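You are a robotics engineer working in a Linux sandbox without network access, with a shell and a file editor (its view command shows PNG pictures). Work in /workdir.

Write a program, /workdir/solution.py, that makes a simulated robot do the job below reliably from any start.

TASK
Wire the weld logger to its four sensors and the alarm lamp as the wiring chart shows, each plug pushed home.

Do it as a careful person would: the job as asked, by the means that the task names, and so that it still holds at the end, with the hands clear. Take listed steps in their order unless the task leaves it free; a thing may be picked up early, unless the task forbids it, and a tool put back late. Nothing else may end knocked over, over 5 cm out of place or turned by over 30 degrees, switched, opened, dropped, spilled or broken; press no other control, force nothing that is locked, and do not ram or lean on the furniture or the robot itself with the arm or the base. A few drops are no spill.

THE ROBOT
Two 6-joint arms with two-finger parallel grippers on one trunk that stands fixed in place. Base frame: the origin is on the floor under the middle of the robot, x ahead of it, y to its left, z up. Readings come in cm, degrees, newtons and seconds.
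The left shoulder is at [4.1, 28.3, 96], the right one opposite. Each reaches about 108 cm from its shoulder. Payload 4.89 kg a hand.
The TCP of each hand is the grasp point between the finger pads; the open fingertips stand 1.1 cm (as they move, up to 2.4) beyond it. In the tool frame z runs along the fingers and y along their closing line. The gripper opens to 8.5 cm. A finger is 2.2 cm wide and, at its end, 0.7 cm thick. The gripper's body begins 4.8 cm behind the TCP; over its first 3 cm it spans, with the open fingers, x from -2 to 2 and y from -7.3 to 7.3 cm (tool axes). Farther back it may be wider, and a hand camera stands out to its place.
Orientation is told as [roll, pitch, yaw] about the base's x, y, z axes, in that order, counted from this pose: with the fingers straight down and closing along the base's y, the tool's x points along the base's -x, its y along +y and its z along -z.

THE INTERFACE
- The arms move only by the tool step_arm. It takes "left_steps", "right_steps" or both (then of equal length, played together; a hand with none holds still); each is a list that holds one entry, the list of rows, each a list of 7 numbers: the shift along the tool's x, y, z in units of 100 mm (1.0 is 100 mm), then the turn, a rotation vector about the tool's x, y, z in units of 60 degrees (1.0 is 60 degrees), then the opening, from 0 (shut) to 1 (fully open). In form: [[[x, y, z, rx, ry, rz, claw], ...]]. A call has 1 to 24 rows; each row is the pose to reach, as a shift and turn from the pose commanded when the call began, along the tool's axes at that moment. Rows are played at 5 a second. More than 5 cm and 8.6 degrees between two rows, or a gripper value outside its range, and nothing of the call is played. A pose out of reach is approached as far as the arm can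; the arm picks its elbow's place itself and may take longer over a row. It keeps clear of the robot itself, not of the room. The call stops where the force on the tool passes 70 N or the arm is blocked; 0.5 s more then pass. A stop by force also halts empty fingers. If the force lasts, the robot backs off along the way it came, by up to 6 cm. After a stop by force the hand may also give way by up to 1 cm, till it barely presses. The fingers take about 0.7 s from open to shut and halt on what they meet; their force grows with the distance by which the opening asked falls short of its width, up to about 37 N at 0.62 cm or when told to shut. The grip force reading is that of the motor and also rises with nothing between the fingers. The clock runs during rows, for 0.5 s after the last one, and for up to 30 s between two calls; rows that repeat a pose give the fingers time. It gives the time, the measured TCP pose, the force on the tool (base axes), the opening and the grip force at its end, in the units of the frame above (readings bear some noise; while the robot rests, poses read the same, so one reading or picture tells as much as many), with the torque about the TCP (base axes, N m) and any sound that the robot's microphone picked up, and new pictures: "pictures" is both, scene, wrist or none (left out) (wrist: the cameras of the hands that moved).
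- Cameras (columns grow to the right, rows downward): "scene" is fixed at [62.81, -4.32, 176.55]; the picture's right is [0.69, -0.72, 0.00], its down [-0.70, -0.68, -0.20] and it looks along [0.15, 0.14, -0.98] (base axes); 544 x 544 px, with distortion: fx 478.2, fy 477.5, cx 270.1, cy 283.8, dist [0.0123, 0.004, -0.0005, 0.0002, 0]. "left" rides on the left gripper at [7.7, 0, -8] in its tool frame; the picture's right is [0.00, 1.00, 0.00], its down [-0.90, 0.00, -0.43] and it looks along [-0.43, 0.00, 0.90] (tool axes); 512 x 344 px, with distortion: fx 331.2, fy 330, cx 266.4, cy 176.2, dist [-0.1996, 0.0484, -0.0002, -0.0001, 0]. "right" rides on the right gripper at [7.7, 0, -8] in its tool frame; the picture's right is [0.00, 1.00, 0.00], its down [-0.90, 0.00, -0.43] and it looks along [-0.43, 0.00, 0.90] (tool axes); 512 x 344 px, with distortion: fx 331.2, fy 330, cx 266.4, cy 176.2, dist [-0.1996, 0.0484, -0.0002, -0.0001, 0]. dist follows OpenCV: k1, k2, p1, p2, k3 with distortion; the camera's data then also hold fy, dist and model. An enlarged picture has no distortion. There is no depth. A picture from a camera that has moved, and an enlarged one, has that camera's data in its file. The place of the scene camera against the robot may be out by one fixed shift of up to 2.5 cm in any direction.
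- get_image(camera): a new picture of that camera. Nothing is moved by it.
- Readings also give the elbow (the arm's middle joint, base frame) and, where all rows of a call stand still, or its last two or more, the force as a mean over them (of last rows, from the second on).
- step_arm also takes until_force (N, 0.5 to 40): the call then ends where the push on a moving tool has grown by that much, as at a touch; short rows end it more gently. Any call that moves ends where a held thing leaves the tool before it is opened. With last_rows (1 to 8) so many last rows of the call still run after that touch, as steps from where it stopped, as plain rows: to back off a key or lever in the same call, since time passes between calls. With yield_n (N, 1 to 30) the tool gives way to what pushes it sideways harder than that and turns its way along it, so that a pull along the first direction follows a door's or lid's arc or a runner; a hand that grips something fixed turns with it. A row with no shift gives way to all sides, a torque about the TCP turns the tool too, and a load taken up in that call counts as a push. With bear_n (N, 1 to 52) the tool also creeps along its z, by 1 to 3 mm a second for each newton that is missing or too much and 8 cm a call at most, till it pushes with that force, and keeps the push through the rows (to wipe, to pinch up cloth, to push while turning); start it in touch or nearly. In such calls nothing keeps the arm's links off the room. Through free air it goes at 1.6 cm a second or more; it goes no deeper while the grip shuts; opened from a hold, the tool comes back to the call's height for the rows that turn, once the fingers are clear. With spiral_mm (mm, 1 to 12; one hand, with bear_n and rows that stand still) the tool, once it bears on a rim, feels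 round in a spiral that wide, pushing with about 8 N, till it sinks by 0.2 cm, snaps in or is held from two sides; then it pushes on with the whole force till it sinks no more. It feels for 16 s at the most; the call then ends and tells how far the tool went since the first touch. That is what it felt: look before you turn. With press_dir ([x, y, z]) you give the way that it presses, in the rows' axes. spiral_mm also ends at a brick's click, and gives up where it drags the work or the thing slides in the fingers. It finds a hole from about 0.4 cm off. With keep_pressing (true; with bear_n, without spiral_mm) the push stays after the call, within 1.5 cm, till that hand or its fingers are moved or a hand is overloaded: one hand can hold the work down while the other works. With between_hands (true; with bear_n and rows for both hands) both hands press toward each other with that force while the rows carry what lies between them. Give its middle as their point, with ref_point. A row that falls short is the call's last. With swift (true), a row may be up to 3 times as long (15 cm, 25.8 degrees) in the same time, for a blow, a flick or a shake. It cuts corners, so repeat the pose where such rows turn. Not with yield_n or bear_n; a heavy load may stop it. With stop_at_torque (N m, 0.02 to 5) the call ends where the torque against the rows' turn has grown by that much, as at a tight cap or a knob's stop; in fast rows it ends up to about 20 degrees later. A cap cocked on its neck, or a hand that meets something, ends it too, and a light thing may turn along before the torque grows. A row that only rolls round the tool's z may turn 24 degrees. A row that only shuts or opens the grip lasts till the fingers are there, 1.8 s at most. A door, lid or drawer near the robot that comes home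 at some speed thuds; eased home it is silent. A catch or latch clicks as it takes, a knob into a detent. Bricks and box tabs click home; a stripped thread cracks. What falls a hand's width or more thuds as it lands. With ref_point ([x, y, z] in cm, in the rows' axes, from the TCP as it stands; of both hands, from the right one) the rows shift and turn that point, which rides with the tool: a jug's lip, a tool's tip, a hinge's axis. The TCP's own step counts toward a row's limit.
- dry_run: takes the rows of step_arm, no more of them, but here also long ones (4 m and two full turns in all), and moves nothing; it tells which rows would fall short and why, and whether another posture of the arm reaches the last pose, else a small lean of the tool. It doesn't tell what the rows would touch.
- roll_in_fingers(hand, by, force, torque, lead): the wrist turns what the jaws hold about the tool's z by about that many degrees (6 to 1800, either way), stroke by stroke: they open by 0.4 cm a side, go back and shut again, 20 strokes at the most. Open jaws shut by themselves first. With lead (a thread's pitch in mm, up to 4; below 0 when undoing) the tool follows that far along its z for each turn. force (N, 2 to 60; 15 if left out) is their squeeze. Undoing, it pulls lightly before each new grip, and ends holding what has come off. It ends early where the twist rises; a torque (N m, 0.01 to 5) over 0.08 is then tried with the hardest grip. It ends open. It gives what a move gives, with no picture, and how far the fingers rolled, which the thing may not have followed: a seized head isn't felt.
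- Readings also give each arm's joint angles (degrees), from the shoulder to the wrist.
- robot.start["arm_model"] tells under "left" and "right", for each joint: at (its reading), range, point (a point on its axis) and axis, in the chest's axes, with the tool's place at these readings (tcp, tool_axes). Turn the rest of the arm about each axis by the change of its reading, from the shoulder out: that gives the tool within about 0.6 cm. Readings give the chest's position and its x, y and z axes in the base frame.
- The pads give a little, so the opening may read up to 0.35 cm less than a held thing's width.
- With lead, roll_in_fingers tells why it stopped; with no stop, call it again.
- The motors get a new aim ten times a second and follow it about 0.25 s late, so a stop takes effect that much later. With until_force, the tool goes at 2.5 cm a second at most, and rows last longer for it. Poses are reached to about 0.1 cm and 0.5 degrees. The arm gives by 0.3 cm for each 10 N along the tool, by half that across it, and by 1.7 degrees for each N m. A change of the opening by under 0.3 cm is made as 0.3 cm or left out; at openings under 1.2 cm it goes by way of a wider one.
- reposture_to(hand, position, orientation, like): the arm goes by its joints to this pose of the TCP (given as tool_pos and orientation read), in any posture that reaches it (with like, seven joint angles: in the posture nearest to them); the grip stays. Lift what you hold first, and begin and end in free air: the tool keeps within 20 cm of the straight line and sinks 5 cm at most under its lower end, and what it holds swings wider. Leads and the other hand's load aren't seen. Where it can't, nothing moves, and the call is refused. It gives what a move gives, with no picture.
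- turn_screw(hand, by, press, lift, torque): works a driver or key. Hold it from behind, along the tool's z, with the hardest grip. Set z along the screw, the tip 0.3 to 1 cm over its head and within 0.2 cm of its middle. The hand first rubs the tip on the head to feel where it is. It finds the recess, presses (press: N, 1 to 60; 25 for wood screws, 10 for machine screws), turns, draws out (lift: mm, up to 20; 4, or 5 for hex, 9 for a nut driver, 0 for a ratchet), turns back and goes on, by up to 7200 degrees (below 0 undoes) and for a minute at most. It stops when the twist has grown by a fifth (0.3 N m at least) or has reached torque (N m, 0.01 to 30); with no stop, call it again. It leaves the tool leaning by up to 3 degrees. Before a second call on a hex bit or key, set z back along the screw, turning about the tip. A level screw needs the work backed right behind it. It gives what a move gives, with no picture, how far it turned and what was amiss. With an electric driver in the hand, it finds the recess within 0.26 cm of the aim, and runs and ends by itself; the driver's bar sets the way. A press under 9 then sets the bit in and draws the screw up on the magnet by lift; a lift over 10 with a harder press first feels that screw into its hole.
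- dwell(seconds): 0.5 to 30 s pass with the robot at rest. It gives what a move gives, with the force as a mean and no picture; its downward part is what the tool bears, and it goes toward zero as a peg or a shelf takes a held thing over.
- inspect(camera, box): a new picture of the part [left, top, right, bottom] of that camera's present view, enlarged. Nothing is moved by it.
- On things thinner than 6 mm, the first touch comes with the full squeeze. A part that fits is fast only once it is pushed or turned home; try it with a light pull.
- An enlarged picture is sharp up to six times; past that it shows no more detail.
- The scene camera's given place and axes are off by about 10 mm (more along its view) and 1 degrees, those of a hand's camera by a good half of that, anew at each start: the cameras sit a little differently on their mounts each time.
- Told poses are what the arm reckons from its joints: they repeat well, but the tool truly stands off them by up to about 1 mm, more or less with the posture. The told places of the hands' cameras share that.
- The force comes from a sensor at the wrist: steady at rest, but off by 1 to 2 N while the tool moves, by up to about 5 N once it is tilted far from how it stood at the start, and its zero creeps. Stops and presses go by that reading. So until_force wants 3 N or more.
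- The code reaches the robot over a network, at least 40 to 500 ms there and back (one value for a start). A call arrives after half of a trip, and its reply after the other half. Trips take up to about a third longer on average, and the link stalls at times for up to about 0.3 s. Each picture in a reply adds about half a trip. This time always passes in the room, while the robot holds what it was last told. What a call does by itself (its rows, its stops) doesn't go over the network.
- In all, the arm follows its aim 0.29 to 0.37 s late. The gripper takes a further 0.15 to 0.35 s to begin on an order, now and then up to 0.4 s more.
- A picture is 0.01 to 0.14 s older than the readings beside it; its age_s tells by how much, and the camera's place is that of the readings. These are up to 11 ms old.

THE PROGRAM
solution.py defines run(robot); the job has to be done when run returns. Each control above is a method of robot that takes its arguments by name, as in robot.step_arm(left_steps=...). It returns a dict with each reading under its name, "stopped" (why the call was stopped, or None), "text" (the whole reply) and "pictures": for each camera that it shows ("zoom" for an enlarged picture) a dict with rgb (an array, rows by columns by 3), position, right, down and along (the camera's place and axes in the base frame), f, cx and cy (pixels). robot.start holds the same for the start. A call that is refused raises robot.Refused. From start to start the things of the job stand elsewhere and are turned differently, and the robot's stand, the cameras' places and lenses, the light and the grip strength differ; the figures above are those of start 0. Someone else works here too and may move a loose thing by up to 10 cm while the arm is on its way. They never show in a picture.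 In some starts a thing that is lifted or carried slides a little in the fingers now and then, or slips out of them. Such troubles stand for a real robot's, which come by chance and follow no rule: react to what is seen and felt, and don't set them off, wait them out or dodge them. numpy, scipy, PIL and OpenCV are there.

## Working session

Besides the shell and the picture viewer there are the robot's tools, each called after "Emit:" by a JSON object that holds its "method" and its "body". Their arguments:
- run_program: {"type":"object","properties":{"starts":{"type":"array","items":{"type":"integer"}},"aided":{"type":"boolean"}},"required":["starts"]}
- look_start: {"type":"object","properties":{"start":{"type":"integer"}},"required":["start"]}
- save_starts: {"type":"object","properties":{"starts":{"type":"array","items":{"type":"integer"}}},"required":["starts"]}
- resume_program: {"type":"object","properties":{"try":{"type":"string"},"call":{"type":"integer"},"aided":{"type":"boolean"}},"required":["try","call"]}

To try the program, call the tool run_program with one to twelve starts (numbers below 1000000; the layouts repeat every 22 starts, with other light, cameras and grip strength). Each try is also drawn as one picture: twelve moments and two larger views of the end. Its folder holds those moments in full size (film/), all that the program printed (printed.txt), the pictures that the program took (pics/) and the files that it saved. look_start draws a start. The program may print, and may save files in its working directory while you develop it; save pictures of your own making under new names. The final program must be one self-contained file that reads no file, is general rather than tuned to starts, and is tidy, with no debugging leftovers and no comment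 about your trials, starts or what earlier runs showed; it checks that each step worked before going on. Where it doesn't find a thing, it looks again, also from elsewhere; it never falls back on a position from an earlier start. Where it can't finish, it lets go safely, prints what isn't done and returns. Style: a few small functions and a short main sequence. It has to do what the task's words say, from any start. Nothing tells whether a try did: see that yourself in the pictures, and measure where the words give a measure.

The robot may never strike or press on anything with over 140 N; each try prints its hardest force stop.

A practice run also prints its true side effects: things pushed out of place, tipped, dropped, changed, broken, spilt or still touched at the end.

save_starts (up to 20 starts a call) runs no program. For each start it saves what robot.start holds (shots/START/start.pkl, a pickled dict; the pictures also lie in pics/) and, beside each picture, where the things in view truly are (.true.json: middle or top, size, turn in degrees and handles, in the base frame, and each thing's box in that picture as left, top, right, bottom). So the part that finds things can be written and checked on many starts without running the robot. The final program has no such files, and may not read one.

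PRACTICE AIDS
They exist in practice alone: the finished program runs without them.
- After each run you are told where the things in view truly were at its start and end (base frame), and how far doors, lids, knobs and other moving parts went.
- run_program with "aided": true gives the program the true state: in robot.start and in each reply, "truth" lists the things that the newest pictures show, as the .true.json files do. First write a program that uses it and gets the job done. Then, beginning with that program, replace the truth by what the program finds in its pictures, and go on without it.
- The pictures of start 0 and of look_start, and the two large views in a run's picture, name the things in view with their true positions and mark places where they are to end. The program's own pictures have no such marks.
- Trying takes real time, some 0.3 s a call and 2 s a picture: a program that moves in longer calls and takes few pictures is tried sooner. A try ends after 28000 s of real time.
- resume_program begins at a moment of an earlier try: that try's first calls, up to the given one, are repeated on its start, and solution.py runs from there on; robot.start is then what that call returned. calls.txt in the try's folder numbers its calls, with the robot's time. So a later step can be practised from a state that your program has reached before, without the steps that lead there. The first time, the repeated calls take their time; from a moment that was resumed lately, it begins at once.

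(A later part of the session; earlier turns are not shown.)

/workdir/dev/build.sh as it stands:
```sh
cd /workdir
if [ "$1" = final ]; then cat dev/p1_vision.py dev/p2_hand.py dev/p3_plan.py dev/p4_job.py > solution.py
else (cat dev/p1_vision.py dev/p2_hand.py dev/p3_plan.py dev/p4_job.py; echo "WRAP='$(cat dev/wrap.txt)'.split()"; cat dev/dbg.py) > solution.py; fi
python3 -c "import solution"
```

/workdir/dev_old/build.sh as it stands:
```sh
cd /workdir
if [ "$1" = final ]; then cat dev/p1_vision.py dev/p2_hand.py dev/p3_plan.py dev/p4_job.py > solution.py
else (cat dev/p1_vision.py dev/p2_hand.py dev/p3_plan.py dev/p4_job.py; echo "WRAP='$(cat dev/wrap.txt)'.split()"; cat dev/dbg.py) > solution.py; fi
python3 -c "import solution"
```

```bash
cd /workdir; cat dev/dbg.py dev/wrap.txt; echo ------; cat dev/sum.py; echo ------; cat dev/show.py; echo -----; cat dev/rec.py; echo -----; cat dev/ed.py; cat dev/res.sh; nproc
```

```text
# ---- development only
import pickle, time, sys
np.set_printoptions(precision=2, suppress=True, linewidth=200)
SNAP = False; T = [0]; REC = []; CUR = ['']; NC = [0]; LINES = []
def _say(*a):
    LINES.append(' '.join(str(x) for x in a))
def _fmt(x):
    if isinstance(x, Hold): return f"Hold({'end' if x.widths[0]>3 else 'side' if x.widths[0]>1 else 'fish' if x.lead is None else 'lead%d' % (len(x.lead)/2)} {x.hand.side[0]} {x.plug.colour} {x.plug.centre[:2].round(1)} sc{x.plug.score:.2f} ang{x.angles.round(0)} w{x.opening:.1f} s{(x.place-x.plug.centre)@x.plug.axis:.1f} z{x.place[2]:.2f} -> {x.target} c{x.cost:.1f})"
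    if isinstance(x, Plug): return f"{x.colour[0]}({x.centre[0]:.1f},{x.centre[1]:.1f},{x.centre[2]:.1f},{yaw_of(x.axis):.0f},{x.score:.2f})"
    if isinstance(x, (View, Hand)): return ''
    if isinstance(x, (list, tuple)): return ' '.join(_fmt(y) for y in x)
    if isinstance(x, float): return '%.2f' % x
    return str(x)
def _wrap(name):
    if name not in globals(): return
    f = globals()[name]
    def g(*a, **k):
        old = CUR[0]; CUR[0] = name; t = time.process_time()
        r = f(*a, **k); CUR[0] = old
        _say(f"[{NC[0]} t{T[0]:.0f}] {name}: {_fmt(r)}" + (f" cpu{time.process_time()-t:.0f}" if time.process_time()-t > 3 else ''))
        if name == 'take' and r is None: _say('   width', [e['r'].get(a[0].hand.side+'_width') for e in REC[-4:]], 'z', [e['r'].get(a[0].hand.side+'_tool_pos',[0,0,0])[2] for e in REC[-4:]])
        if name == 'look_at_seats': _say(list(a[0].home))
        if name == 'find_row': _say(a[0].row.pose, [h.mount for h in a[0].hands])
        if name in ('take', 'plug_in') and SNAP: a[-1].hand.view()
        return r
    globals()[name] = g
for _n in WRAP: _wrap(_n)
class _Spy:
    def __init__(s, robot): s._r = robot; s.start = robot.start; s.Refused = robot.Refused
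    def __getattr__(s, n):
        f = getattr(s._r, n)
        def g(**k):
            NC[0] += 1
            r = f(**k)
            T[0] = r.get('t', T[0])
            heard = [l for l in r['text'].splitlines() if 'heard' in l]
            side = 'left' if 'left_steps' in k else 'right'
            if r.get('stopped') or heard: _say(f"   [{NC[0]}] {CUR[0]} {n} stop={str(r.get('stopped'))[11:75]} {heard} p={r.get(side+'_tool_pos')} f={r.get(side+'_force')} w={r.get(side+'_width')}")
            REC.append(dict(n=NC[0], fn=CUR[0], call=n, side=k.get('camera', side), opts={a: b for a, b in k.items() if 'steps' not in a}, r=r))
            return r
        return g
_run = run; JOBS = []
_init = Job.__init__
def _i(s, robot): _init(s, robot); JOBS.append(s)
Job.__init__ = _i
def run(robot):
    try: _run(_Spy(robot))
    finally:
        j = JOBS[0]
        open('log.txt', 'w').write('\n'.join(LINES) + '\n')
        pickle.dump(dict(rec=REC, start=robot.start, row=j.row.pose if j.row else None, mounts={h.side: h.mount for h in j.hands}, hues={h.side: h.bench_hue for h in j.hands}), open('rec.pkl', 'wb'))
        print('home', len(j.home), 'calls', NC[0])

_fit = fit_outline
def fit_outline(*a):
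    r = _fit(*a); g = a[1]
    _say('   outline tip', r.centre + TIP * r.axis - g.centre - TIP * g.axis, 'rise %.1f sc %.2f' % (np.degrees(np.arcsin(r.axis[2])), r.score))
    return r
find_row survey choose look_at_plug look_at_lead fish take carry free_spot lay_down is_fast plug_in look_at_seats press_again------
import sys,re
args=[a for a in sys.argv[1:] if a[0]!='-']; full='-f' in sys.argv
for run in args:
    print('=====',run)
    L=open(f'/workdir/runs/{run}/log.txt').read().splitlines(); out=[]; seats=[]; last=''
    for i,l in enumerate(L):
        n=re.match(r'\s*\[(\d+)',l); n=n[1] if n else ''
        if 'survey:' in l:
            ps=re.findall(r'(\w)\(([-\d.]+),([-\d.]+),[\d.]+,([-\d]+),([\d.]+)\)',l)
            if full: out.append(f'\n[{n}] '+' '.join(f'{c}{float(x):.0f},{float(y):.0f}'+(f'?{s[1:]}' if float(s)<.3 else '') for c,x,y,a,s in ps))
            continue
        m=re.search(r'(choose|look_at_plug|look_at_lead): Hold\((\w+) (\w) (\w+) \[\s*(\S+)\s+([^\s\]]+)\s*\] sc(\S+) ang\[\s*(\S+)\s+(\S+)\s+([^\s\]]+)\s*\] w(\S+) s(\S+) z\S+ -> (.*) c(\S+)\)',l)
        if m:
            t=f"{m[2]} {m[3]} {m[4][0]}{float(m[5]):.0f},{float(m[6]):.0f}"+(f" ln{m[10]}" if m[2]=='side' and float(m[10]) else '')+(f" s{m[12]}" if m[2]=='side' and abs(float(m[12])+.7)>.3 else '')+(f" >{m[13][:4]}" if m[13]!='None' else '')+f" c{m[14]}"+(f" sc{m[7]}" if float(m[7])<.6 else '')
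            if m[1]=='choose': last=t
            if m[1]!='choose' or m[2]=='fish': out.append(f'\n{n} {t}')
            continue
        if re.search(r'look_at_(plug|lead): None',l): out.append(f'\n{n} {last} NOTSEEN'); continue
        m=re.search(r'outline tip \[\s*(\S+)\s+(\S+)\s+([^\s\]]+)\s*\] rise (\S+) sc (\S+)',l)
        if m:
            if float(m[3])==0 and float(m[4])==0: seats.append(f'{float(m[1]):.2f}/{float(m[2]):.2f}/{m[5][1:]}')
            elif abs(float(m[3]))>.25 or abs(float(m[4]))>4 or float(m[5])<.55: out.append(f' fit({float(m[1]):.1f},{float(m[3]):.1f},r{float(m[4]):.0f},{m[5][1:]})')
            continue
        if 'look_at_seats' in l: out.append(f'\n{n} SEATS '+' '.join(seats)+' OUT:'+l.split(':')[1]); seats=[]; continue
        if 'stop=' in l:
            fn=l.split()[1]; 
            if 'heard' in l and 'snap' not in l: out.append(f' [{n} {fn} '+re.search(r"heard: ([^']*)",l)[1]+']')
            if 'snap' in l: out.append(' snap'+('' if fn in('plug_in','press_again') else f'[{n} {fn}]'))
            elif 'left the tool' in l: out.append(f' [{n} {fn} LOST]')
            elif 'stop= ' not in l and fn not in ('take','lay_down','is_fast'): out.append(f' [{n} {fn} '+('F' if 'force on' in l else l.split('stop=')[1][:40])+']')
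            continue
        if 'take: None' in l: out.append(' MISS'+re.sub(r' z .*','',L[i+1]).replace('   width ','')); continue
        if 'free_spot' in l: out.append(' to'+re.sub(r'\s+',' ',l.split(':')[1])[:-5]); continue
        if 'is_fast' in l: out.append(' fast:'+l.split(': ')[1][0]); continue
        if 'plug_in: False' in l: out.append(' NOTIN'); continue
        if 'press_again:' in l: out.append(' pressed')
    print(''.join(out))
------
import sys,pickle,cv2; sys.path.insert(0,'/workdir/dev')
from mont import mont
d=pickle.load(open(f'/workdir/runs/{sys.argv[1]}/rec.pkl','rb')); ims=[]
def add(e):
    for c,p in (e['r'].get('pictures') or {}).items():
        im=p['rgb'][...,::-1].copy()
        if im.shape[0]>346: im=cv2.resize(im,None,fx=346/im.shape[0],fy=346/im.shape[0],interpolation=cv2.INTER_AREA)
        cv2.putText(im,f"{e['n']} {e['fn']} {c}",(4,14),0,.5,(0,255,255),1); ims.append(im)
pics=[e for e in d['rec'] if e['r'].get('pictures')]
for a in sys.argv[2:]:
    if '-' in a:
        lo,hi=map(int,a.split('-'))
        for e in pics:
            if lo<=e['n']<=hi: add(e)
    elif a.isdigit(): add([e for e in pics if e['n']<=int(a)][-1])
    else:
        for e in pics:
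            if a in (e['fn'],e['call']): add(e)
mont(ims[:12],3 if len(ims)!=4 else 2,'/workdir/v/a.png')
-----
import sys,pickle,cv2,numpy as np
sys.path.insert(0,'/workdir'); sys.path.insert(0,'/workdir/dev')
from mont import mont
import solution as S
class Rec:
    def __init__(s,run):
        s.d=d=pickle.load(open(f'/workdir/runs/{run}/rec.pkl','rb')); s.row=S.Row(*d['row']); s.by={e['n']:e for e in d['rec']}
    def view(s,n):
        e=s.by[n]; (c,p),=e['r']['pictures'].items(); side=e['side']
        return S.View(p,s.d['mounts'][side],s.d['hues'][side])
    def job(s,home=()):
        j=S.Job(type('R',(),dict(start=s.d['start']))); j.row=s.row
        for h in j.hands: h.mount=s.d['mounts'][h.side]; h.bench_hue=s.d['hues'][h.side]
        j.home={n:c for c,*e in S.CHART for n in e if n in home}
        return j
def draw(view,*sets):
    im=view.picture['rgb'][...,::-1].copy()
    for k,pts in enumerate(sets):
        for q in view.project(np.reshape(pts,(-1,3))): cv2.circle(im,tuple(map(int,np.round(q))),1,[(255,0,255),(0,255,255),(255,255,0),(0,0,0),(0,128,255)][k%5],-1)
    return im
-----
def sub(p,*pairs):
    p='/workdir/dev/'+p; s=open(p).read()
    for a,b in pairs:
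        assert s.count(a)==1,(p,a,s.count(a))
        s=s.replace(a,b)
    open(p,'w').write(s)
# usage: res.sh RUN "home names comma separated" "python statements"
cd /workdir; sh dev/build.sh; cat dev/resume.py >> solution.py
cat >> solution.py <<F
def _run(robot):
    job = restore(robot, '$1', '$2'.split(','))
    $3
F
python3 -c "import solution"
2
```

```bash
cd /workdir; sh dev/build.sh; df -h /workdir | tail -1; du -sh runs
```

```text
/dev/vda        252G  2.8G   79G   4% /
1.4G	runs
```

Emit:
{"method": "run_program", "body": {"starts": [23,24,25,27,29,30]}}

```text
start 23: the program ran to its end; ended at 721 s after 279 calls; force stops 0; side effects: none; picture: runs/019_start23/film.png
truly, at the start (base frame, cm): red lead middle [72.9, 20.2, 74.3]; red plug middle [68.5, 4.1, 74.7], turned 95.0 degrees; red plug middle [72.5, 3.6, 74.7], turned 117.0 degrees; blue lead middle [73.6, 33.7, 74.4]; blue plug middle [68.4, 17.9, 74.7], turned 125.0 degrees; blue plug middle [72.3, 17.1, 74.7], turned 164.0 degrees; green lead middle [82.9, 28.3, 74.3]; green plug middle [78.8, 13.2, 74.7], turned -12.0 degrees; green plug middle [82.4, 11.5, 74.7], turned -14.0 degrees; yellow lead middle [64.9, -23.1, 74.3]; yellow plug middle [65.7, -6.5, 74.7], turned 0.0 degrees; yellow plug middle [69.7, -7.2, 74.7], turned 55.0 degrees; white lead middle [74.7, -29.2, 74.3]; white plug middle [78.8, -13.2, 74.7], turned 14.0 degrees; white plug middle [82.5, -14.6, 74.7], turned -6.0 degrees
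truly, at the end (base frame, cm): red lead middle [71.0, 20.7, 75.9]; red plug middle [84.2, 4.5, 77.6], turned -86.0 degrees; red plug middle [84.2, 37.0, 77.6], turned -98.0 degrees; blue lead middle [72.6, 12.0, 75.9]; blue plug middle [84.2, 27.5, 77.6], turned -91.0 degrees; blue plug middle [84.2, -3.5, 77.6], turned -100.0 degrees; green lead middle [69.1, 15.6, 75.3]; green plug middle [84.2, 18.0, 77.6], turned -83.0 degrees; green plug middle [84.2, 8.5, 77.6], turned 91.0 degrees; yellow lead middle [68.5, -11.6, 75.4]; yellow plug middle [84.2, -17.0, 77.6], turned -81.0 degrees; yellow plug middle [84.2, -7.5, 77.6], turned 79.0 degrees; white lead middle [71.1, -13.4, 75.4]; white plug middle [84.2, -26.5, 77.6], turned 74.0 degrees; white plug middle [84.2, 0.5, 77.6], turned -86.0 degrees
home 10 calls 279

start 24: the program ran to its end; ended at 833 s after 333 calls; force stops 0; side effects: none; picture: runs/019_start24/film.png
truly, at the start (base frame, cm): red lead middle [60.7, 28.8, 74.4]; red plug middle [61.1, 12.1, 74.7], turned 160.0 degrees; red plug middle [64.3, 12.9, 74.7], turned -169.0 degrees; blue lead middle [72.7, 14.7, 74.5]; blue plug middle [73.2, -1.5, 74.7], turned 12.0 degrees; blue plug middle [77.1, -1.1, 74.7], turned 167.0 degrees; green lead middle [68.2, 22.9, 74.4]; green plug middle [75.3, 7.8, 74.7], turned -154.0 degrees; green plug middle [78.5, 10.1, 74.7], turned -149.0 degrees; yellow lead middle [63.6, -26.9, 74.3]; yellow plug middle [61.4, -10.5, 74.7], turned 11.0 degrees; yellow plug middle [65.4, -10.4, 74.7], turned 65.0 degrees; white lead middle [83.6, -35.8, 74.3]; white plug middle [79.9, -21.7, 74.7], turned 77.0 degrees; white plug middle [83.1, -19.2, 74.7], turned 47.0 degrees
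truly, at the end (base frame, cm): red lead middle [72.1, 15.3, 75.5]; red plug middle [84.2, 32.0, 77.6], turned 101.0 degrees; red plug middle [84.2, -0.5, 77.6], turned 96.0 degrees; blue lead middle [72.7, 8.6, 76.4]; blue plug middle [84.2, 22.5, 77.6], turned 93.0 degrees; blue plug middle [84.2, -8.5, 77.5], turned -92.0 degrees; green lead middle [70.5, 11.4, 75.7]; green plug middle [84.2, 13.0, 77.6], turned -91.0 degrees; green plug middle [84.2, 3.5, 77.6], turned 99.0 degrees; yellow lead middle [68.8, -19.3, 75.3]; yellow plug middle [84.2, -22.0, 77.6], turned -81.0 degrees; yellow plug middle [84.2, -12.5, 77.6], turned -80.0 degrees; white lead middle [72.5, -17.5, 75.9]; white plug middle [84.2, -31.5, 77.6], turned 90.0 degrees; white plug middle [84.2, -4.5, 77.6], turned 90.0 degrees
home 10 calls 333

start 25: the program ran to its end; ended at 833 s after 327 calls; force stops 0; side effects: none; picture: runs/019_start25/film.png
truly, at the start (base frame, cm): red lead middle [61.5, 32.8, 74.3]; red plug middle [63.3, 16.3, 74.7], turned -174.0 degrees; red plug middle [67.2, 17.2, 74.7], turned 177.0 degrees; blue lead middle [74.9, 17.1, 74.3]; blue plug middle [71.9, 2.6, 74.7], turned -25.0 degrees; blue plug middle [75.3, 0.5, 74.7], turned 80.0 degrees; green lead middle [83.2, 26.9, 74.3]; green plug middle [78.5, 12.0, 74.7], turned -16.0 degrees; green plug middle [82.0, 10.1, 74.7], turned -18.0 degrees; yellow lead middle [61.3, -21.5, 74.3]; yellow plug middle [64.7, -5.2, 74.7], turned -18.0 degrees; yellow plug middle [68.5, -6.5, 74.7], turned -18.0 degrees; white lead middle [80.1, -29.0, 74.3]; white plug middle [76.8, -13.5, 74.7], turned 41.0 degrees; white plug middle [80.6, -12.2, 74.7], turned 25.0 degrees
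truly, at the end (base frame, cm): red lead middle [72.6, 15.8, 75.6]; red plug middle [84.2, 32.0, 77.6], turned -95.0 degrees; red plug middle [84.2, -0.5, 77.5], turned 121.0 degrees; blue lead middle [72.2, 6.9, 75.6]; blue plug middle [84.2, 22.5, 77.6], turned 132.0 degrees; blue plug middle [84.2, -8.5, 77.6], turned 95.0 degrees; green lead middle [71.8, 14.8, 75.3]; green plug middle [84.2, 13.0, 77.6], turned 108.0 degrees; green plug middle [84.2, 3.5, 77.6], turned 94.0 degrees; yellow lead middle [74.1, -25.6, 75.4]; yellow plug middle [84.2, -22.0, 77.6], turned -85.0 degrees; yellow plug middle [84.2, -12.5, 77.6], turned -92.0 degrees; white lead middle [77.4, -18.8, 75.7]; white plug middle [84.2, -4.5, 77.6], turned -88.0 degrees; white plug middle [84.2, -31.5, 77.6], turned 86.0 degrees
home 10 calls 327

start 27: the program ran to its end; ended at 734 s after 299 calls; force stops 0; side effects: none; picture: runs/019_start27/film.png
truly, at the start (base frame, cm): red lead middle [69.4, 32.8, 74.4]; red plug middle [61.9, 17.8, 74.7], turned 145.0 degrees; red plug middle [65.0, 17.2, 74.7], turned 163.0 degrees; blue lead middle [71.4, 25.0, 74.4]; blue plug middle [67.5, 9.2, 74.7], turned 166.0 degrees; blue plug middle [71.1, 8.2, 74.7], turned 173.0 degrees; green lead middle [84.3, 36.3, 74.3]; green plug middle [80.1, 22.0, 74.7], turned -24.0 degrees; green plug middle [83.3, 19.6, 74.7], turned -10.0 degrees; yellow lead middle [65.1, -16.7, 74.3]; yellow plug middle [64.2, -0.2, 74.7], turned 6.0 degrees; yellow plug middle [68.3, -0.4, 74.7], turned 60.0 degrees; white lead middle [79.9, -28.1, 74.3]; white plug middle [75.2, -12.9, 74.7], turned 46.0 degrees; white plug middle [78.9, -11.3, 74.7], turned 30.0 degrees
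truly, at the end (base frame, cm): red lead middle [74.1, 21.5, 76.3]; red plug middle [84.2, 37.0, 77.6], turned 96.0 degrees; red plug middle [84.2, 4.5, 77.6], turned -127.0 degrees; blue lead middle [70.7, 13.1, 77.4]; blue plug middle [84.2, 27.5, 77.6], turned -111.0 degrees; blue plug middle [84.2, -3.5, 77.6], turned 95.0 degrees; green lead middle [74.1, 19.2, 77.0]; green plug middle [84.2, 18.0, 77.5], turned -104.0 degrees; green plug middle [84.2, 8.5, 77.6], turned -106.0 degrees; yellow lead middle [68.2, -9.9, 75.3]; yellow plug middle [84.2, -7.5, 77.6], turned -82.0 degrees; yellow plug middle [84.2, -17.0, 77.6], turned 87.0 degrees; white lead middle [69.4, -12.3, 75.4]; white plug middle [84.2, 0.5, 77.6], turned -85.0 degrees; white plug middle [84.2, -26.5, 77.6], turned -87.0 degrees
home 10 calls 299

start 29: the program ran to its end; ended at 862 s after 371 calls; force stops 0; side effects: none; picture: runs/019_start29/film.png
truly, at the start (base frame, cm): red lead middle [61.2, 15.3, 74.4]; red plug middle [61.2, -1.1, 74.7], turned -176.0 degrees; red plug middle [63.7, -1.1, 74.7], turned -171.0 degrees; blue lead middle [67.9, 8.7, 74.3]; blue plug middle [74.2, -6.6, 74.7], turned 28.0 degrees; blue plug middle [77.7, -4.8, 74.7], turned 41.0 degrees; green lead middle [72.3, 21.8, 74.3]; green plug middle [76.5, 5.7, 74.7], turned 62.0 degrees; green plug middle [80.2, 7.1, 74.7], turned 36.0 degrees; yellow lead middle [62.5, -31.4, 74.3]; yellow plug middle [63.8, -14.8, 74.7], turned -1.0 degrees; yellow plug middle [67.7, -15.6, 74.7], turned 53.0 degrees; white lead middle [78.9, -36.2, 74.3]; white plug middle [78.4, -19.6, 74.7], turned 30.0 degrees; white plug middle [82.4, -20.0, 74.7], turned 10.0 degrees
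truly, at the end (base frame, cm): red lead middle [75.1, 9.2, 77.7]; red plug middle [84.2, -5.5, 77.7], turned 90.0 degrees; red plug middle [84.2, 27.0, 77.6], turned 161.0 degrees; blue lead middle [70.0, 1.9, 75.4]; blue plug middle [84.2, -13.5, 77.6], turned -96.0 degrees; blue plug middle [84.2, 17.5, 77.6], turned -159.0 degrees; green lead middle [68.5, 6.3, 75.2]; green plug middle [84.2, -1.5, 77.6], turned -110.0 degrees; green plug middle [84.2, 8.0, 77.6], turned 118.0 degrees; yellow lead middle [68.5, -22.9, 75.5]; yellow plug middle [84.2, -27.0, 77.6], turned -84.0 degrees; yellow plug middle [84.2, -17.5, 77.6], turned 87.0 degrees; white lead middle [71.1, -23.1, 75.9]; white plug middle [84.2, -36.5, 77.6], turned 90.0 degrees; white plug middle [84.2, -9.5, 77.6], turned -88.0 degrees
home 10 calls 371

start 30: the program ran to its end; ended at 801 s after 338 calls; force stops 0; side effects: none; picture: runs/019_start30/film.png
truly, at the start (base frame, cm): red lead middle [71.5, 25.2, 74.6]; red plug middle [69.1, 8.3, 74.7], turned 172.0 degrees; red plug middle [72.2, 9.7, 74.7], turned -164.0 degrees; blue lead middle [68.8, 35.1, 74.3]; blue plug middle [67.9, 18.6, 74.7], turned 119.0 degrees; blue plug middle [72.2, 18.7, 74.7], turned 4.0 degrees; green lead middle [80.5, 24.1, 74.3]; green plug middle [78.3, 8.0, 74.7], turned 2.0 degrees; green plug middle [82.3, 7.4, 74.7], turned -2.0 degrees; yellow lead middle [59.5, -17.5, 74.0]; yellow plug middle [62.1, -1.1, 74.7], turned -16.0 degrees; yellow plug middle [66.0, -2.2, 74.7], turned -16.0 degrees; white lead middle [81.1, -21.9, 74.3]; white plug middle [75.6, -7.0, 74.7], turned 52.0 degrees; white plug middle [79.1, -5.2, 74.7], turned 35.0 degrees
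truly, at the end (base frame, cm): red lead middle [73.6, 23.7, 77.0]; red plug middle [84.2, 9.5, 77.6], turned 91.0 degrees; red plug middle [84.2, 42.0, 77.6], turned 89.0 degrees; blue lead middle [71.4, 20.4, 75.5]; blue plug middle [84.2, 1.5, 77.6], turned -93.0 degrees; blue plug middle [84.2, 32.5, 77.6], turned 107.0 degrees; green lead middle [68.4, 16.0, 75.6]; green plug middle [84.2, 13.5, 77.7], turned -74.0 degrees; green plug middle [84.2, 23.0, 77.6], turned -94.0 degrees; yellow lead middle [69.5, -11.1, 76.6]; yellow plug middle [84.2, -12.0, 77.6], turned -88.0 degrees; yellow plug middle [84.2, -2.5, 77.6], turned -91.0 degrees; white lead middle [78.7, -12.3, 75.1]; white plug middle [84.2, -21.5, 77.6], turned -94.0 degrees; white plug middle [84.2, 5.5, 77.6], turned 86.0 degrees
home 10 calls 338
```

```bash
cd /workdir; python3 dev/sum.py 019_start23 019_start24 019_start25 019_start27 019_start29 019_start30
```

```text
===== 019_start23

28 end l g82,12 c3.9 to [-6.07 -3.69
42 end l w82,-15 c4.3 to [-7.33 3.31
56 side r w79,-13 >ALAR c0.2 snap
71 side r y66,-6 >WIRE c0.0 snap
86 side l r72,4 >CURR c0.0 snap
101 side r y70,-6 >E c0.0 snap
116 end l g79,10 c4.0 sc0.58 to [-4.06 1.9
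129 side r w73,-14 s-0.1 >C c0.2 snap
144 side l b68,18 >VOLT c0.1 snap
159 side l b72,19 s-1.8 >D c0.8 snap
174 end l g75,12 c3.9 sc0.55 to [-6.97 -8.59
187 side l g68,4 >GAS  c0.1 snap
202 lead2 l r69,17 c3.4 sc0.38 to [ 7.03 -6.51
215 side l r76,11 >B c0.0 snap
230 side l g70,5 s-0.1 >A c3.6 fit(0.2,0.5,r7,.76) snap
255 SEATS 0.20/0.04/.60 0.19/-0.02/.59 0.22/0.03/.55 0.19/0.02/.66 0.22/0.02/.56 0.18/0.00/.67 0.13/0.18/.58 0.19/0.04/.55 0.24/0.05/.51 0.21/0.05/.54 OUT:  D [261 press_again F] pressed
278 SEATS 0.20/-0.00/.61 0.20/-0.06/.58 0.25/0.02/.55 0.21/0.02/.65 0.21/0.01/.57 0.16/-0.00/.67 0.15/0.07/.58 0.18/0.04/.55 0.23/0.04/.50 0.18/0.05/.55 OUT: 
===== 019_start24

28 side l r61,12 ln7. s0.2 >CURR c1.2 snap
43 end r w83,-19 c5.0 [47 take LOST] MISS[6.4, 0.0, 6.48, 6.48]
54 end r w84,-20 c7.0 MISS[6.44, 0.0, 6.4, 6.4]
65 lead8 l g78,10 c4.1 sc0.52 to [-7.2 3.29
78 end l g72,10 c4.3 to [-3.68 -5.8
91 side l g69,4 >GAS  c0.0 snap
106 end r w84,-20 c6.9 NOTSEEN
111 side r w80,-22 ln-13. >ALAR c1.7 snap
127 side r y61,-10 >WIRE c0.0 snap
142 lead14 r w83,-19 c7.2 to [-18.78 -7.91
155 side r w81,-25 ln-7. >C c1.1 snap
170 side r y66,-10 >E c0.0 snap
185 side l r64,9 >B c0.0 snap
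203 side l g83,7 ln13. s-1.5 >A c2.3 snap
221 end l b75,1 c4.0 to [-4.27 -0.9
234 side l b71,0 >VOLT c0.1 snap
249 end l b77,2 c9.5 sc0.33 NOTSEEN
254 lead7 l b77,2 c7.1 sc0.33 to [-13.95 -0.21
268 side r b70,8 s-1.8 >D c1.1 fit(-0.1,1.2,r13,.65) snap
293 SEATS 0.22/-0.02/.56 0.23/0.01/.56 0.18/0.01/.50 0.17/0.07/.58 0.19/0.08/.58 0.18/0.05/.70 0.09/0.15/.61 0.17/0.09/.61 0.18/0.17/.52 0.19/0.02/.59 OUT:  CURRENT  D  WIRE SPEED [299 press_again F] pressed [307 press_again F] pressed [315 press_again F] pressed
332 SEATS 0.19/0.00/.56 0.21/0.01/.55 0.20/0.02/.49 0.19/0.10/.58 0.20/0.05/.59 0.20/0.03/.71 0.14/0.12/.62 0.21/0.06/.61 0.16/0.03/.55 0.16/0.03/.60 OUT: 
===== 019_start25

28 side l r63,16 >CURR c0.0 snap
43 side r y65,-5 >WIRE c0.0 [48 carry LOST]
55 side r y64,-4 >WIRE c0.1 snap
70 end l g82,10 c3.9 to [-12.65 -2.32 [75 carry LOST]
84 end l w81,-12 c3.9 to [-4.26 6.09
97 end l g80,10 c4.1 to [-8.89 -0.22 [102 carry LOST]
110 end l g79,9 c4.4 to [-9.93 -1.62
123 side r y67,-3 >E c0.0 snap
138 side l r69,15 >B c0.0 snap
153 side l g79,10 s-1.2 >GAS  c1.8 snap
168 side l g69,5 >A c0.0 fit(0.0,0.3,r4,.80) snap
183 side l b72,2 >VOLT c0.3 snap
198 end l w76,-6 c3.9 to [-5.16 -3.01
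212 side r w75,-9 >ALAR c0.1 [217 carry LOST]
224 side r w70,-8 >ALAR c0.0 snap
240 side r w76,-8 >C c0.0 snap
255 side r b75,1 s-0.1 >D c2.5 fit(0.5,0.5,r6,.69) snap
280 SEATS 0.25/-0.01/.63 0.25/-0.00/.63 0.20/0.01/.56 0.20/0.04/.67 -0.04/0.08/.54 0.20/0.02/.64 0.17/0.06/.61 0.22/0.04/.57 0.19/0.03/.52 0.19/0.03/.52 OUT:  B [286 press_again F] pressed
303 SEATS 0.26/-0.02/.64 0.25/-0.02/.62 0.18/0.00/.56 0.21/0.03/.66 0.09/-0.05/.51 0.23/0.02/.65 0.21/0.05/.62 0.26/0.03/.56 0.21/0.03/.52 0.22/0.02/.52 OUT:  B [309 press_again F] pressed
326 SEATS 0.24/0.00/.62 0.24/-0.00/.63 0.20/-0.00/.56 0.21/0.02/.65 0.12/-0.03/.51 0.22/0.02/.64 0.19/0.06/.61 0.24/0.05/.57 0.20/0.05/.52 0.20/0.04/.52 OUT: 
===== 019_start27

28 side l r62,18 ln7. >CURR c1.0 snap
43 end l g83,20 c5.0 [47 take LOST] MISS[6.44, 0.0, 6.4, 6.4]
54 end l g84,20 c6.9 [58 take LOST] MISS[6.4, 0.0, 6.44, 6.44]
65 side r w79,-11 s-0.1 >ALAR c0.4 snap
80 side r y64,-0 >E c0.0 snap
96 lead8 l y84,-3 c4.1 sc0.43 to [-14.69 4.02
110 side l r65,17 >B c0.0 snap
125 lead23 l g84,21 c7.8 to [-25.29 2.64
141 side l g72,30 s-1.2 >A c1.7 sc0.59 fit(-1.6,0.0,r-20,.48) [149 plug_in LOST] fit(0.8,0.4,r-3,.50) NOTIN to [ 4.06 -6.51
157 lead2 l g81,10 c3.2 sc0.49 to [-5.31 8.91
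170 side l g82,28 >A c0.0 snap
185 lead2 l g82,13 c3.1 sc0.45 to [-5.4 6.81
198 side l g82,20 >GAS  c1.0 snap
213 side l b64,4 >VOLT c0.1 snap
228 side r w75,-16 >C c0.0 snap
244 lead2 l y73,-5 c3.1 sc0.36 to [-0.7 -5.8
258 side r y73,-12 >WIRE c0.0 snap
273 side l b69,5 >D c0.2 snap
298 SEATS 0.09/0.02/.78 0.16/-0.00/.57 0.16/0.02/.58 0.19/0.01/.53 0.20/0.06/.59 0.20/0.04/.57 0.19/0.02/.69 0.17/0.07/.61 0.22/0.07/.57 0.22/0.05/.52 0.21/0.03/.54 OUT: 
===== 019_start29

28 end r w82,-20 c3.8 to [-7.88 1.88
41 lead2 l r61,-1 c3.3 sc0.57 to [ 7.21 -2.98
54 side l r63,-3 >CURR c0.0 snap
69 side r y64,-15 >WIRE c0.0 snap
84 end l b78,-5 c4.0 to [-5.3 -3.01
97 side r w78,-19 >ALAR c0.1 snap
112 side r y73,-16 >E c0.0 snap
127 side l b73,-8 s-1.8 >VOLT c1.7 snap
143 side r r68,5 s-0.1 >B c0.7 snap
158 side l g80,7 >GAS  c0.0 snap
176 end l b76,-5 c4.0 to [-3.98 -1.61
193 side r b72,-7 >D c0.1 snap
211 lead6 r w72,-23 c3.9 sc0.43 to [-9.14 1.18
227 side r w69,-25 s-1.2 >C c0.7 fit(0.1,-0.1,r-9,.74) snap
245 lead14 l g76,1 c5.2 sc0.00 to [2.4 8.21
258 side l g73,7 s-0.1 >A c2.2 MISS[3.07, 1.76, 3.17, 3.17]
269 side l g74,6 >A c2.1 MISS[3.14, 1.73, 3.14, 3.14]
280 side l g74,5 >A c4.2 MISS[3.07, 0.35, 3.07, 3.07]
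291 side l g75,4 s-1.2 >A c2.5 MISS[3.17, 1.31, 3.14, 3.14]
305 side l g76,2 >A c2.6 [310 carry LOST]
322 side l g76,2 s-1.2 >A c5.0 snap
347 SEATS 0.23/-0.02/.55 0.19/0.01/.56 0.16/0.06/.50 0.16/0.03/.55 0.14/0.15/.63 0.19/-0.02/.77 0.19/0.04/.66 0.20/0.01/.69 0.21/0.01/.58 0.19/0.01/.65 OUT:  B [353 press_again F] pressed
370 SEATS 0.23/0.02/.55 0.19/0.03/.56 0.17/0.02/.51 0.16/0.01/.54 0.22/0.02/.64 0.18/0.00/.77 0.19/0.04/.67 0.19/0.04/.67 0.20/0.03/.58 0.18/0.04/.66 OUT: 
===== 019_start30

28 end l g82,7 c3.8 to [-6.13 -5.08
42 side r y62,-1 >WIRE c0.0 snap
60 side r w76,-7 >ALAR c0.0 snap
78 side l w79,-5 ln-7. s0.2 >C c1.2 snap
97 side l r72,10 ln-13. >CURR c1.7 snap
115 side l b72,20 >VOLT c0.0 snap
131 fish r y58,-14 c4.0 sc0.00 to [0.32 0.5
149 end l g78,5 c4.0 sc0.58 MISS[6.4, 0.32, 6.48, 6.48]
161 side l g75,4 >GAS  c0.1 snap
176 side l g78,9 >A c0.0 snap
192 side l y69,-15 s-0.1 >E c2.1 sc0.51 fit(-0.2,-0.1,r-12,.70) snap
210 end r b65,20 c4.2 to [6.3 5.38
224 side l r67,19 >B c0.1 snap
239 side l b78,14 s-1.8 >D c0.8 [244 carry F]
253 side l b79,14 s-1.2 >D c2.3 [258 carry F]
267 lead2 l b79,14 c5.2 to [-6.53 -6.48
280 side l b73,9 >D c0.2 snap
305 SEATS 0.14/-0.00/.64 0.15/0.04/.67 0.20/0.02/.59 0.18/-0.13/.64 0.20/0.03/.54 0.12/-0.28/.37 0.17/0.06/.57 0.17/0.06/.55 0.26/0.01/.47 0.25/0.04/.51 OUT:  A  C [311 press_again F] pressed [320 press_again F] pressed
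337 SEATS 0.14/-0.03/.63 0.14/0.00/.66 0.21/0.01/.59 0.27/-0.06/.62 0.20/0.04/.53 0.15/0.05/.60 0.17/0.08/.56 0.17/0.08/.54 0.25/0.00/.47 0.25/0.06/.51 OUT: 
```

Emit:
{"method": "run_program", "body": {"starts": [77,84,86,50,60,63]}}

```text
start 77: the program ran to its end; ended at 632 s after 238 calls; force stops 0; side effects: none; picture: runs/020_start77/film.png
truly, at the start (base frame, cm): red lead middle [63.8, 21.8, 73.0]; red plug middle [65.9, 5.5, 74.8], turned -160.0 degrees; red plug middle [70.2, 6.9, 74.7], turned -161.0 degrees; blue lead middle [61.2, 9.6, 70.2]; blue plug middle [67.5, -3.5, 74.8], turned 26.0 degrees; blue plug middle [70.8, -1.2, 74.9], turned 172.0 degrees; green lead middle [81.3, 5.0, 74.3]; green plug middle [77.5, -11.2, 74.7], turned 33.0 degrees; green plug middle [81.5, -11.6, 74.7], turned 9.0 degrees; yellow lead middle [71.9, -46.2, 74.3]; yellow plug middle [72.2, -29.6, 74.7], turned 2.0 degrees; yellow plug middle [76.1, -30.2, 74.7], turned 57.0 degrees; white lead middle [80.2, -37.9, 74.3]; white plug middle [81.1, -21.3, 74.7], turned 25.0 degrees; white plug middle [85.1, -22.0, 74.7], turned 6.0 degrees
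truly, at the end (base frame, cm): red lead middle [76.2, 6.5, 76.5]; red plug middle [89.2, -10.5, 77.6], turned -91.0 degrees; red plug middle [89.2, 22.0, 77.6], turned -90.0 degrees; blue lead middle [77.2, -2.2, 75.8]; blue plug middle [89.2, 12.5, 77.6], turned 89.0 degrees; blue plug middle [89.2, -18.5, 77.6], turned -89.0 degrees; green lead middle [74.9, 1.8, 75.3]; green plug middle [89.2, 3.0, 77.6], turned -102.0 degrees; green plug middle [89.2, -6.5, 77.6], turned -84.0 degrees; yellow lead middle [73.5, -26.5, 75.6]; yellow plug middle [89.2, -32.0, 77.6], turned -22.0 degrees; yellow plug middle [89.2, -22.5, 77.6], turned -79.0 degrees; white lead middle [74.5, -27.8, 75.3]; white plug middle [89.2, -14.5, 77.6], turned 62.0 degrees; white plug middle [89.2, -41.5, 77.6], turned -88.0 degrees
home 10 calls 238

start 84: the program ran to its end; ended at 644 s after 248 calls; force stops 0; side effects: none; picture: runs/020_start84/film.png
truly, at the start (base frame, cm): red lead middle [67.7, 14.9, 74.3]; red plug middle [68.6, -1.9, 74.7], turned 162.0 degrees; red plug middle [72.4, -0.6, 74.7], turned -167.0 degrees; blue lead middle [71.1, 23.1, 74.3]; blue plug middle [69.4, 6.6, 74.7], turned 16.0 degrees; blue plug middle [73.3, 6.7, 74.7], turned 43.0 degrees; green lead middle [80.5, 22.4, 74.3]; green plug middle [77.5, 6.1, 74.7], turned 36.0 degrees; green plug middle [81.4, 5.8, 74.7], turned 12.0 degrees; yellow lead middle [63.0, -29.9, 74.3]; yellow plug middle [62.9, -13.3, 74.7], turned 3.0 degrees; yellow plug middle [66.9, -13.8, 74.7], turned 58.0 degrees; white lead middle [80.7, -36.2, 74.3]; white plug middle [80.8, -19.6, 74.7], turned 28.0 degrees; white plug middle [84.7, -20.1, 74.7], turned 9.0 degrees
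truly, at the end (base frame, cm): red lead middle [70.2, 14.3, 75.7]; red plug middle [84.2, -0.5, 77.6], turned -131.0 degrees; red plug middle [84.2, 32.0, 77.6], turned -117.0 degrees; blue lead middle [70.2, 8.3, 75.7]; blue plug middle [84.2, -8.5, 77.6], turned 83.0 degrees; blue plug middle [84.2, 22.5, 77.6], turned 91.0 degrees; green lead middle [68.2, 10.5, 75.5]; green plug middle [84.2, 3.5, 77.6], turned 92.0 degrees; green plug middle [84.2, 13.0, 77.6], turned 90.0 degrees; yellow lead middle [70.1, -22.0, 75.3]; yellow plug middle [84.2, -12.5, 77.6], turned -89.0 degrees; yellow plug middle [84.2, -22.0, 77.6], turned 94.0 degrees; white lead middle [71.6, -17.9, 75.7]; white plug middle [84.2, -31.5, 77.6], turned 89.0 degrees; white plug middle [84.2, -4.5, 77.6], turned 81.0 degrees
home 10 calls 248

start 86: the program ran to its end; ended at 667 s after 268 calls; force stops 0; side effects: none; picture: runs/020_start86/film.png
truly, at the start (base frame, cm): red lead middle [60.9, 16.0, 74.2]; red plug middle [65.1, -0.1, 74.7], turned -160.0 degrees; red plug middle [68.8, 1.4, 74.7], turned -160.0 degrees; blue lead middle [69.4, 26.3, 74.3]; blue plug middle [68.0, 9.8, 74.7], turned 26.0 degrees; blue plug middle [72.0, 9.9, 74.7], turned 39.0 degrees; green lead middle [82.9, 26.4, 74.3]; green plug middle [80.8, 11.6, 74.7], turned -13.0 degrees; green plug middle [81.7, 9.9, 74.7], turned 110.0 degrees; yellow lead middle [68.3, -29.5, 74.3]; yellow plug middle [66.2, -13.1, 74.7], turned 10.0 degrees; yellow plug middle [70.2, -13.0, 74.7], turned 65.0 degrees; white lead middle [77.9, -24.4, 74.3]; white plug middle [76.8, -7.8, 74.7], turned 32.0 degrees; white plug middle [80.8, -8.0, 74.7], turned 13.0 degrees
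truly, at the end (base frame, cm): red lead middle [73.4, 18.3, 75.7]; red plug middle [84.2, 32.0, 77.6], turned -97.0 degrees; red plug middle [84.2, -0.5, 77.6], turned -91.0 degrees; blue lead middle [71.8, 7.1, 75.8]; blue plug middle [84.2, 22.5, 77.6], turned -92.0 degrees; blue plug middle [84.2, -8.5, 77.6], turned 92.0 degrees; green lead middle [74.7, 16.0, 75.3]; green plug middle [84.2, 13.0, 77.5], turned -144.0 degrees; green plug middle [84.2, 3.5, 77.6], turned -94.0 degrees; yellow lead middle [68.6, -18.1, 75.4]; yellow plug middle [84.2, -22.0, 77.6], turned -78.0 degrees; yellow plug middle [84.2, -12.5, 77.6], turned -86.0 degrees; white lead middle [69.4, -18.0, 75.5]; white plug middle [84.2, -4.5, 77.6], turned 77.0 degrees; white plug middle [84.2, -31.5, 77.6], turned 87.0 degrees
home 10 calls 268

start 50: the program ran to its end; ended at 559 s after 298 calls; force stops 1, the hardest at 70 N; side effects: wm blue lead a on the floor; wm blue lead b on the floor; picture: runs/020_start50/film.png
truly, at the start (base frame, cm): red lead middle [73.4, 14.4, 74.3]; red plug middle [71.1, -2.4, 74.7], turned 40.0 degrees; red plug middle [75.1, -1.6, 74.7], turned 21.0 degrees; blue lead middle [57.4, 20.4, 72.3]; blue plug middle [64.3, 5.7, 74.8], turned -142.0 degrees; blue plug middle [67.7, 8.2, 74.7], turned -143.0 degrees; green lead middle [74.8, 26.4, 74.4]; green plug middle [79.7, 9.8, 74.8], turned -147.0 degrees; green plug middle [83.9, 13.4, 74.7], turned 22.0 degrees; yellow lead middle [62.0, -31.9, 74.3]; yellow plug middle [64.4, -15.4, 74.7], turned 6.0 degrees; yellow plug middle [68.3, -16.6, 74.7], turned -10.0 degrees; white lead middle [72.1, -29.1, 74.3]; white plug middle [76.0, -13.1, 74.7], turned 156.0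 degrees; white plug middle [79.7, -14.3, 74.7], turned 14.0 degrees
truly, at the end (base frame, cm): red lead middle [71.8, 15.8, 75.6]; red plug middle [84.2, -0.5, 77.6], turned 90.0 degrees; red plug middle [84.2, 32.0, 77.6], turned -105.0 degrees; blue lead middle [50.5, 3.8, 0.4]; blue plug middle [54.6, 20.8, 0.8], turned 153.0 degrees; blue plug middle [46.8, 17.5, 0.8], turned -151.0 degrees; green lead middle [75.1, 16.6, 75.6]; green plug middle [84.2, 13.0, 77.6], turned 82.0 degrees; green plug middle [84.2, 3.5, 77.6], turned -99.0 degrees; yellow lead middle [69.2, -20.2, 75.3]; yellow plug middle [84.2, -22.0, 77.6], turned -85.0 degrees; yellow plug middle [84.2, -12.5, 77.6], turned -25.0 degrees; white lead middle [69.4, -17.6, 75.5]; white plug middle [84.2, -4.5, 77.6], turned -21.0 degrees; white plug middle [84.2, -31.5, 77.6], turned 85.0 degrees
Not done: no plug is seen to be home in VOLTAGE
Not done: no plug is seen to be home in D
home 8 calls 298

start 60: the program ran to its end; ended at 883 s after 331 calls; force stops 0; side effects: none; picture: runs/020_start60/film.png
truly, at the start (base frame, cm): red lead middle [67.5, 12.2, 74.4]; red plug middle [72.1, -4.4, 74.7], turned 26.0 degrees; red plug middle [75.3, -1.7, 74.7], turned 19.0 degrees; blue lead middle [63.6, 18.8, 74.3]; blue plug middle [66.5, 2.6, 74.7], turned 134.0 degrees; blue plug middle [70.3, 3.5, 74.7], turned -162.0 degrees; green lead middle [81.9, 20.3, 74.3]; green plug middle [78.4, 4.7, 74.7], turned -7.0 degrees; green plug middle [82.2, 3.5, 74.7], turned -10.0 degrees; yellow lead middle [55.3, -26.4, 69.4]; yellow plug middle [61.9, -12.9, 74.8], turned -33.0 degrees; yellow plug middle [64.7, -16.0, 74.8], turned -40.0 degrees; white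 lead middle [81.2, -27.2, 74.3]; white plug middle [76.8, -11.1, 74.7], turned 43.0 degrees; white plug middle [80.8, -10.6, 74.7], turned 24.0 degrees
truly, at the end (base frame, cm): red lead middle [70.2, 10.4, 75.5]; red plug middle [84.2, -5.5, 77.6], turned -92.0 degrees; red plug middle [84.2, 27.0, 77.6], turned -93.0 degrees; blue lead middle [72.3, 1.4, 75.6]; blue plug middle [84.2, 17.5, 77.6], turned 99.0 degrees; blue plug middle [84.2, -13.5, 77.5], turned 155.0 degrees; green lead middle [70.1, 4.7, 75.2]; green plug middle [84.2, -1.5, 77.6], turned -98.0 degrees; green plug middle [84.2, 8.1, 77.6], turned -93.0 degrees; yellow lead middle [68.7, -23.5, 75.6]; yellow plug middle [84.2, -27.0, 77.6], turned -90.0 degrees; yellow plug middle [84.2, -17.5, 77.6], turned -87.0 degrees; white lead middle [71.2, -23.1, 75.6]; white plug middle [84.2, -36.5, 77.6], turned 73.0 degrees; white plug middle [84.2, -9.5, 77.6], turned -86.0 degrees
home 10 calls 331

start 63: the program ran to its end; ended at 717 s after 280 calls; force stops 0; side effects: none; picture: runs/020_start63/film.png
truly, at the start (base frame, cm): red lead middle [80.8, 17.0, 74.3]; red plug middle [74.8, 1.5, 74.7], turned 96.0 degrees; red plug middle [78.7, 0.5, 74.7], turned 96.0 degrees; blue lead middle [68.8, 16.9, 74.3]; blue plug middle [66.6, 0.4, 74.7], turned 13.0 degrees; blue plug middle [70.6, 0.4, 74.7], turned 37.0 degrees; green lead middle [80.6, 32.6, 74.4]; green plug middle [79.9, 16.6, 74.7], turned 38.0 degrees; green plug middle [83.9, 16.0, 74.7], turned 8.0 degrees; yellow lead middle [58.2, -32.3, 73.0]; yellow plug middle [64.2, -17.1, 74.7], turned -33.0 degrees; yellow plug middle [67.7, -19.2, 74.7], turned -32.0 degrees; white lead middle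 [81.8, -36.7, 74.3]; white plug middle [79.5, -21.0, 74.7], turned 43.0 degrees; white plug middle [83.3, -19.9, 74.7], turned 24.0 degrees
truly, at the end (base frame, cm): red lead middle [76.9, 18.1, 75.6]; red plug middle [84.2, -0.5, 77.6], turned -88.0 degrees; red plug middle [84.2, 32.0, 77.6], turned 67.0 degrees; blue lead middle [71.8, 7.1, 75.7]; blue plug middle [84.2, 22.5, 77.6], turned -93.0 degrees; blue plug middle [84.2, -8.5, 77.6], turned 72.0 degrees; green lead middle [68.8, 10.3, 75.3]; green plug middle [84.2, 13.0, 77.6], turned 93.0 degrees; green plug middle [84.2, 3.5, 77.6], turned -93.0 degrees; yellow lead middle [68.5, -17.4, 75.7]; yellow plug middle [84.2, -22.0, 77.7], turned -91.0 degrees; yellow plug middle [84.2, -12.5, 77.6], turned -90.0 degrees; white lead middle [71.1, -18.3, 75.6]; white plug middle [84.2, -31.5, 77.6], turned -95.0 degrees; white plug middle [84.2, -4.5, 77.6], turned 4.0 degrees
home 10 calls 280
```

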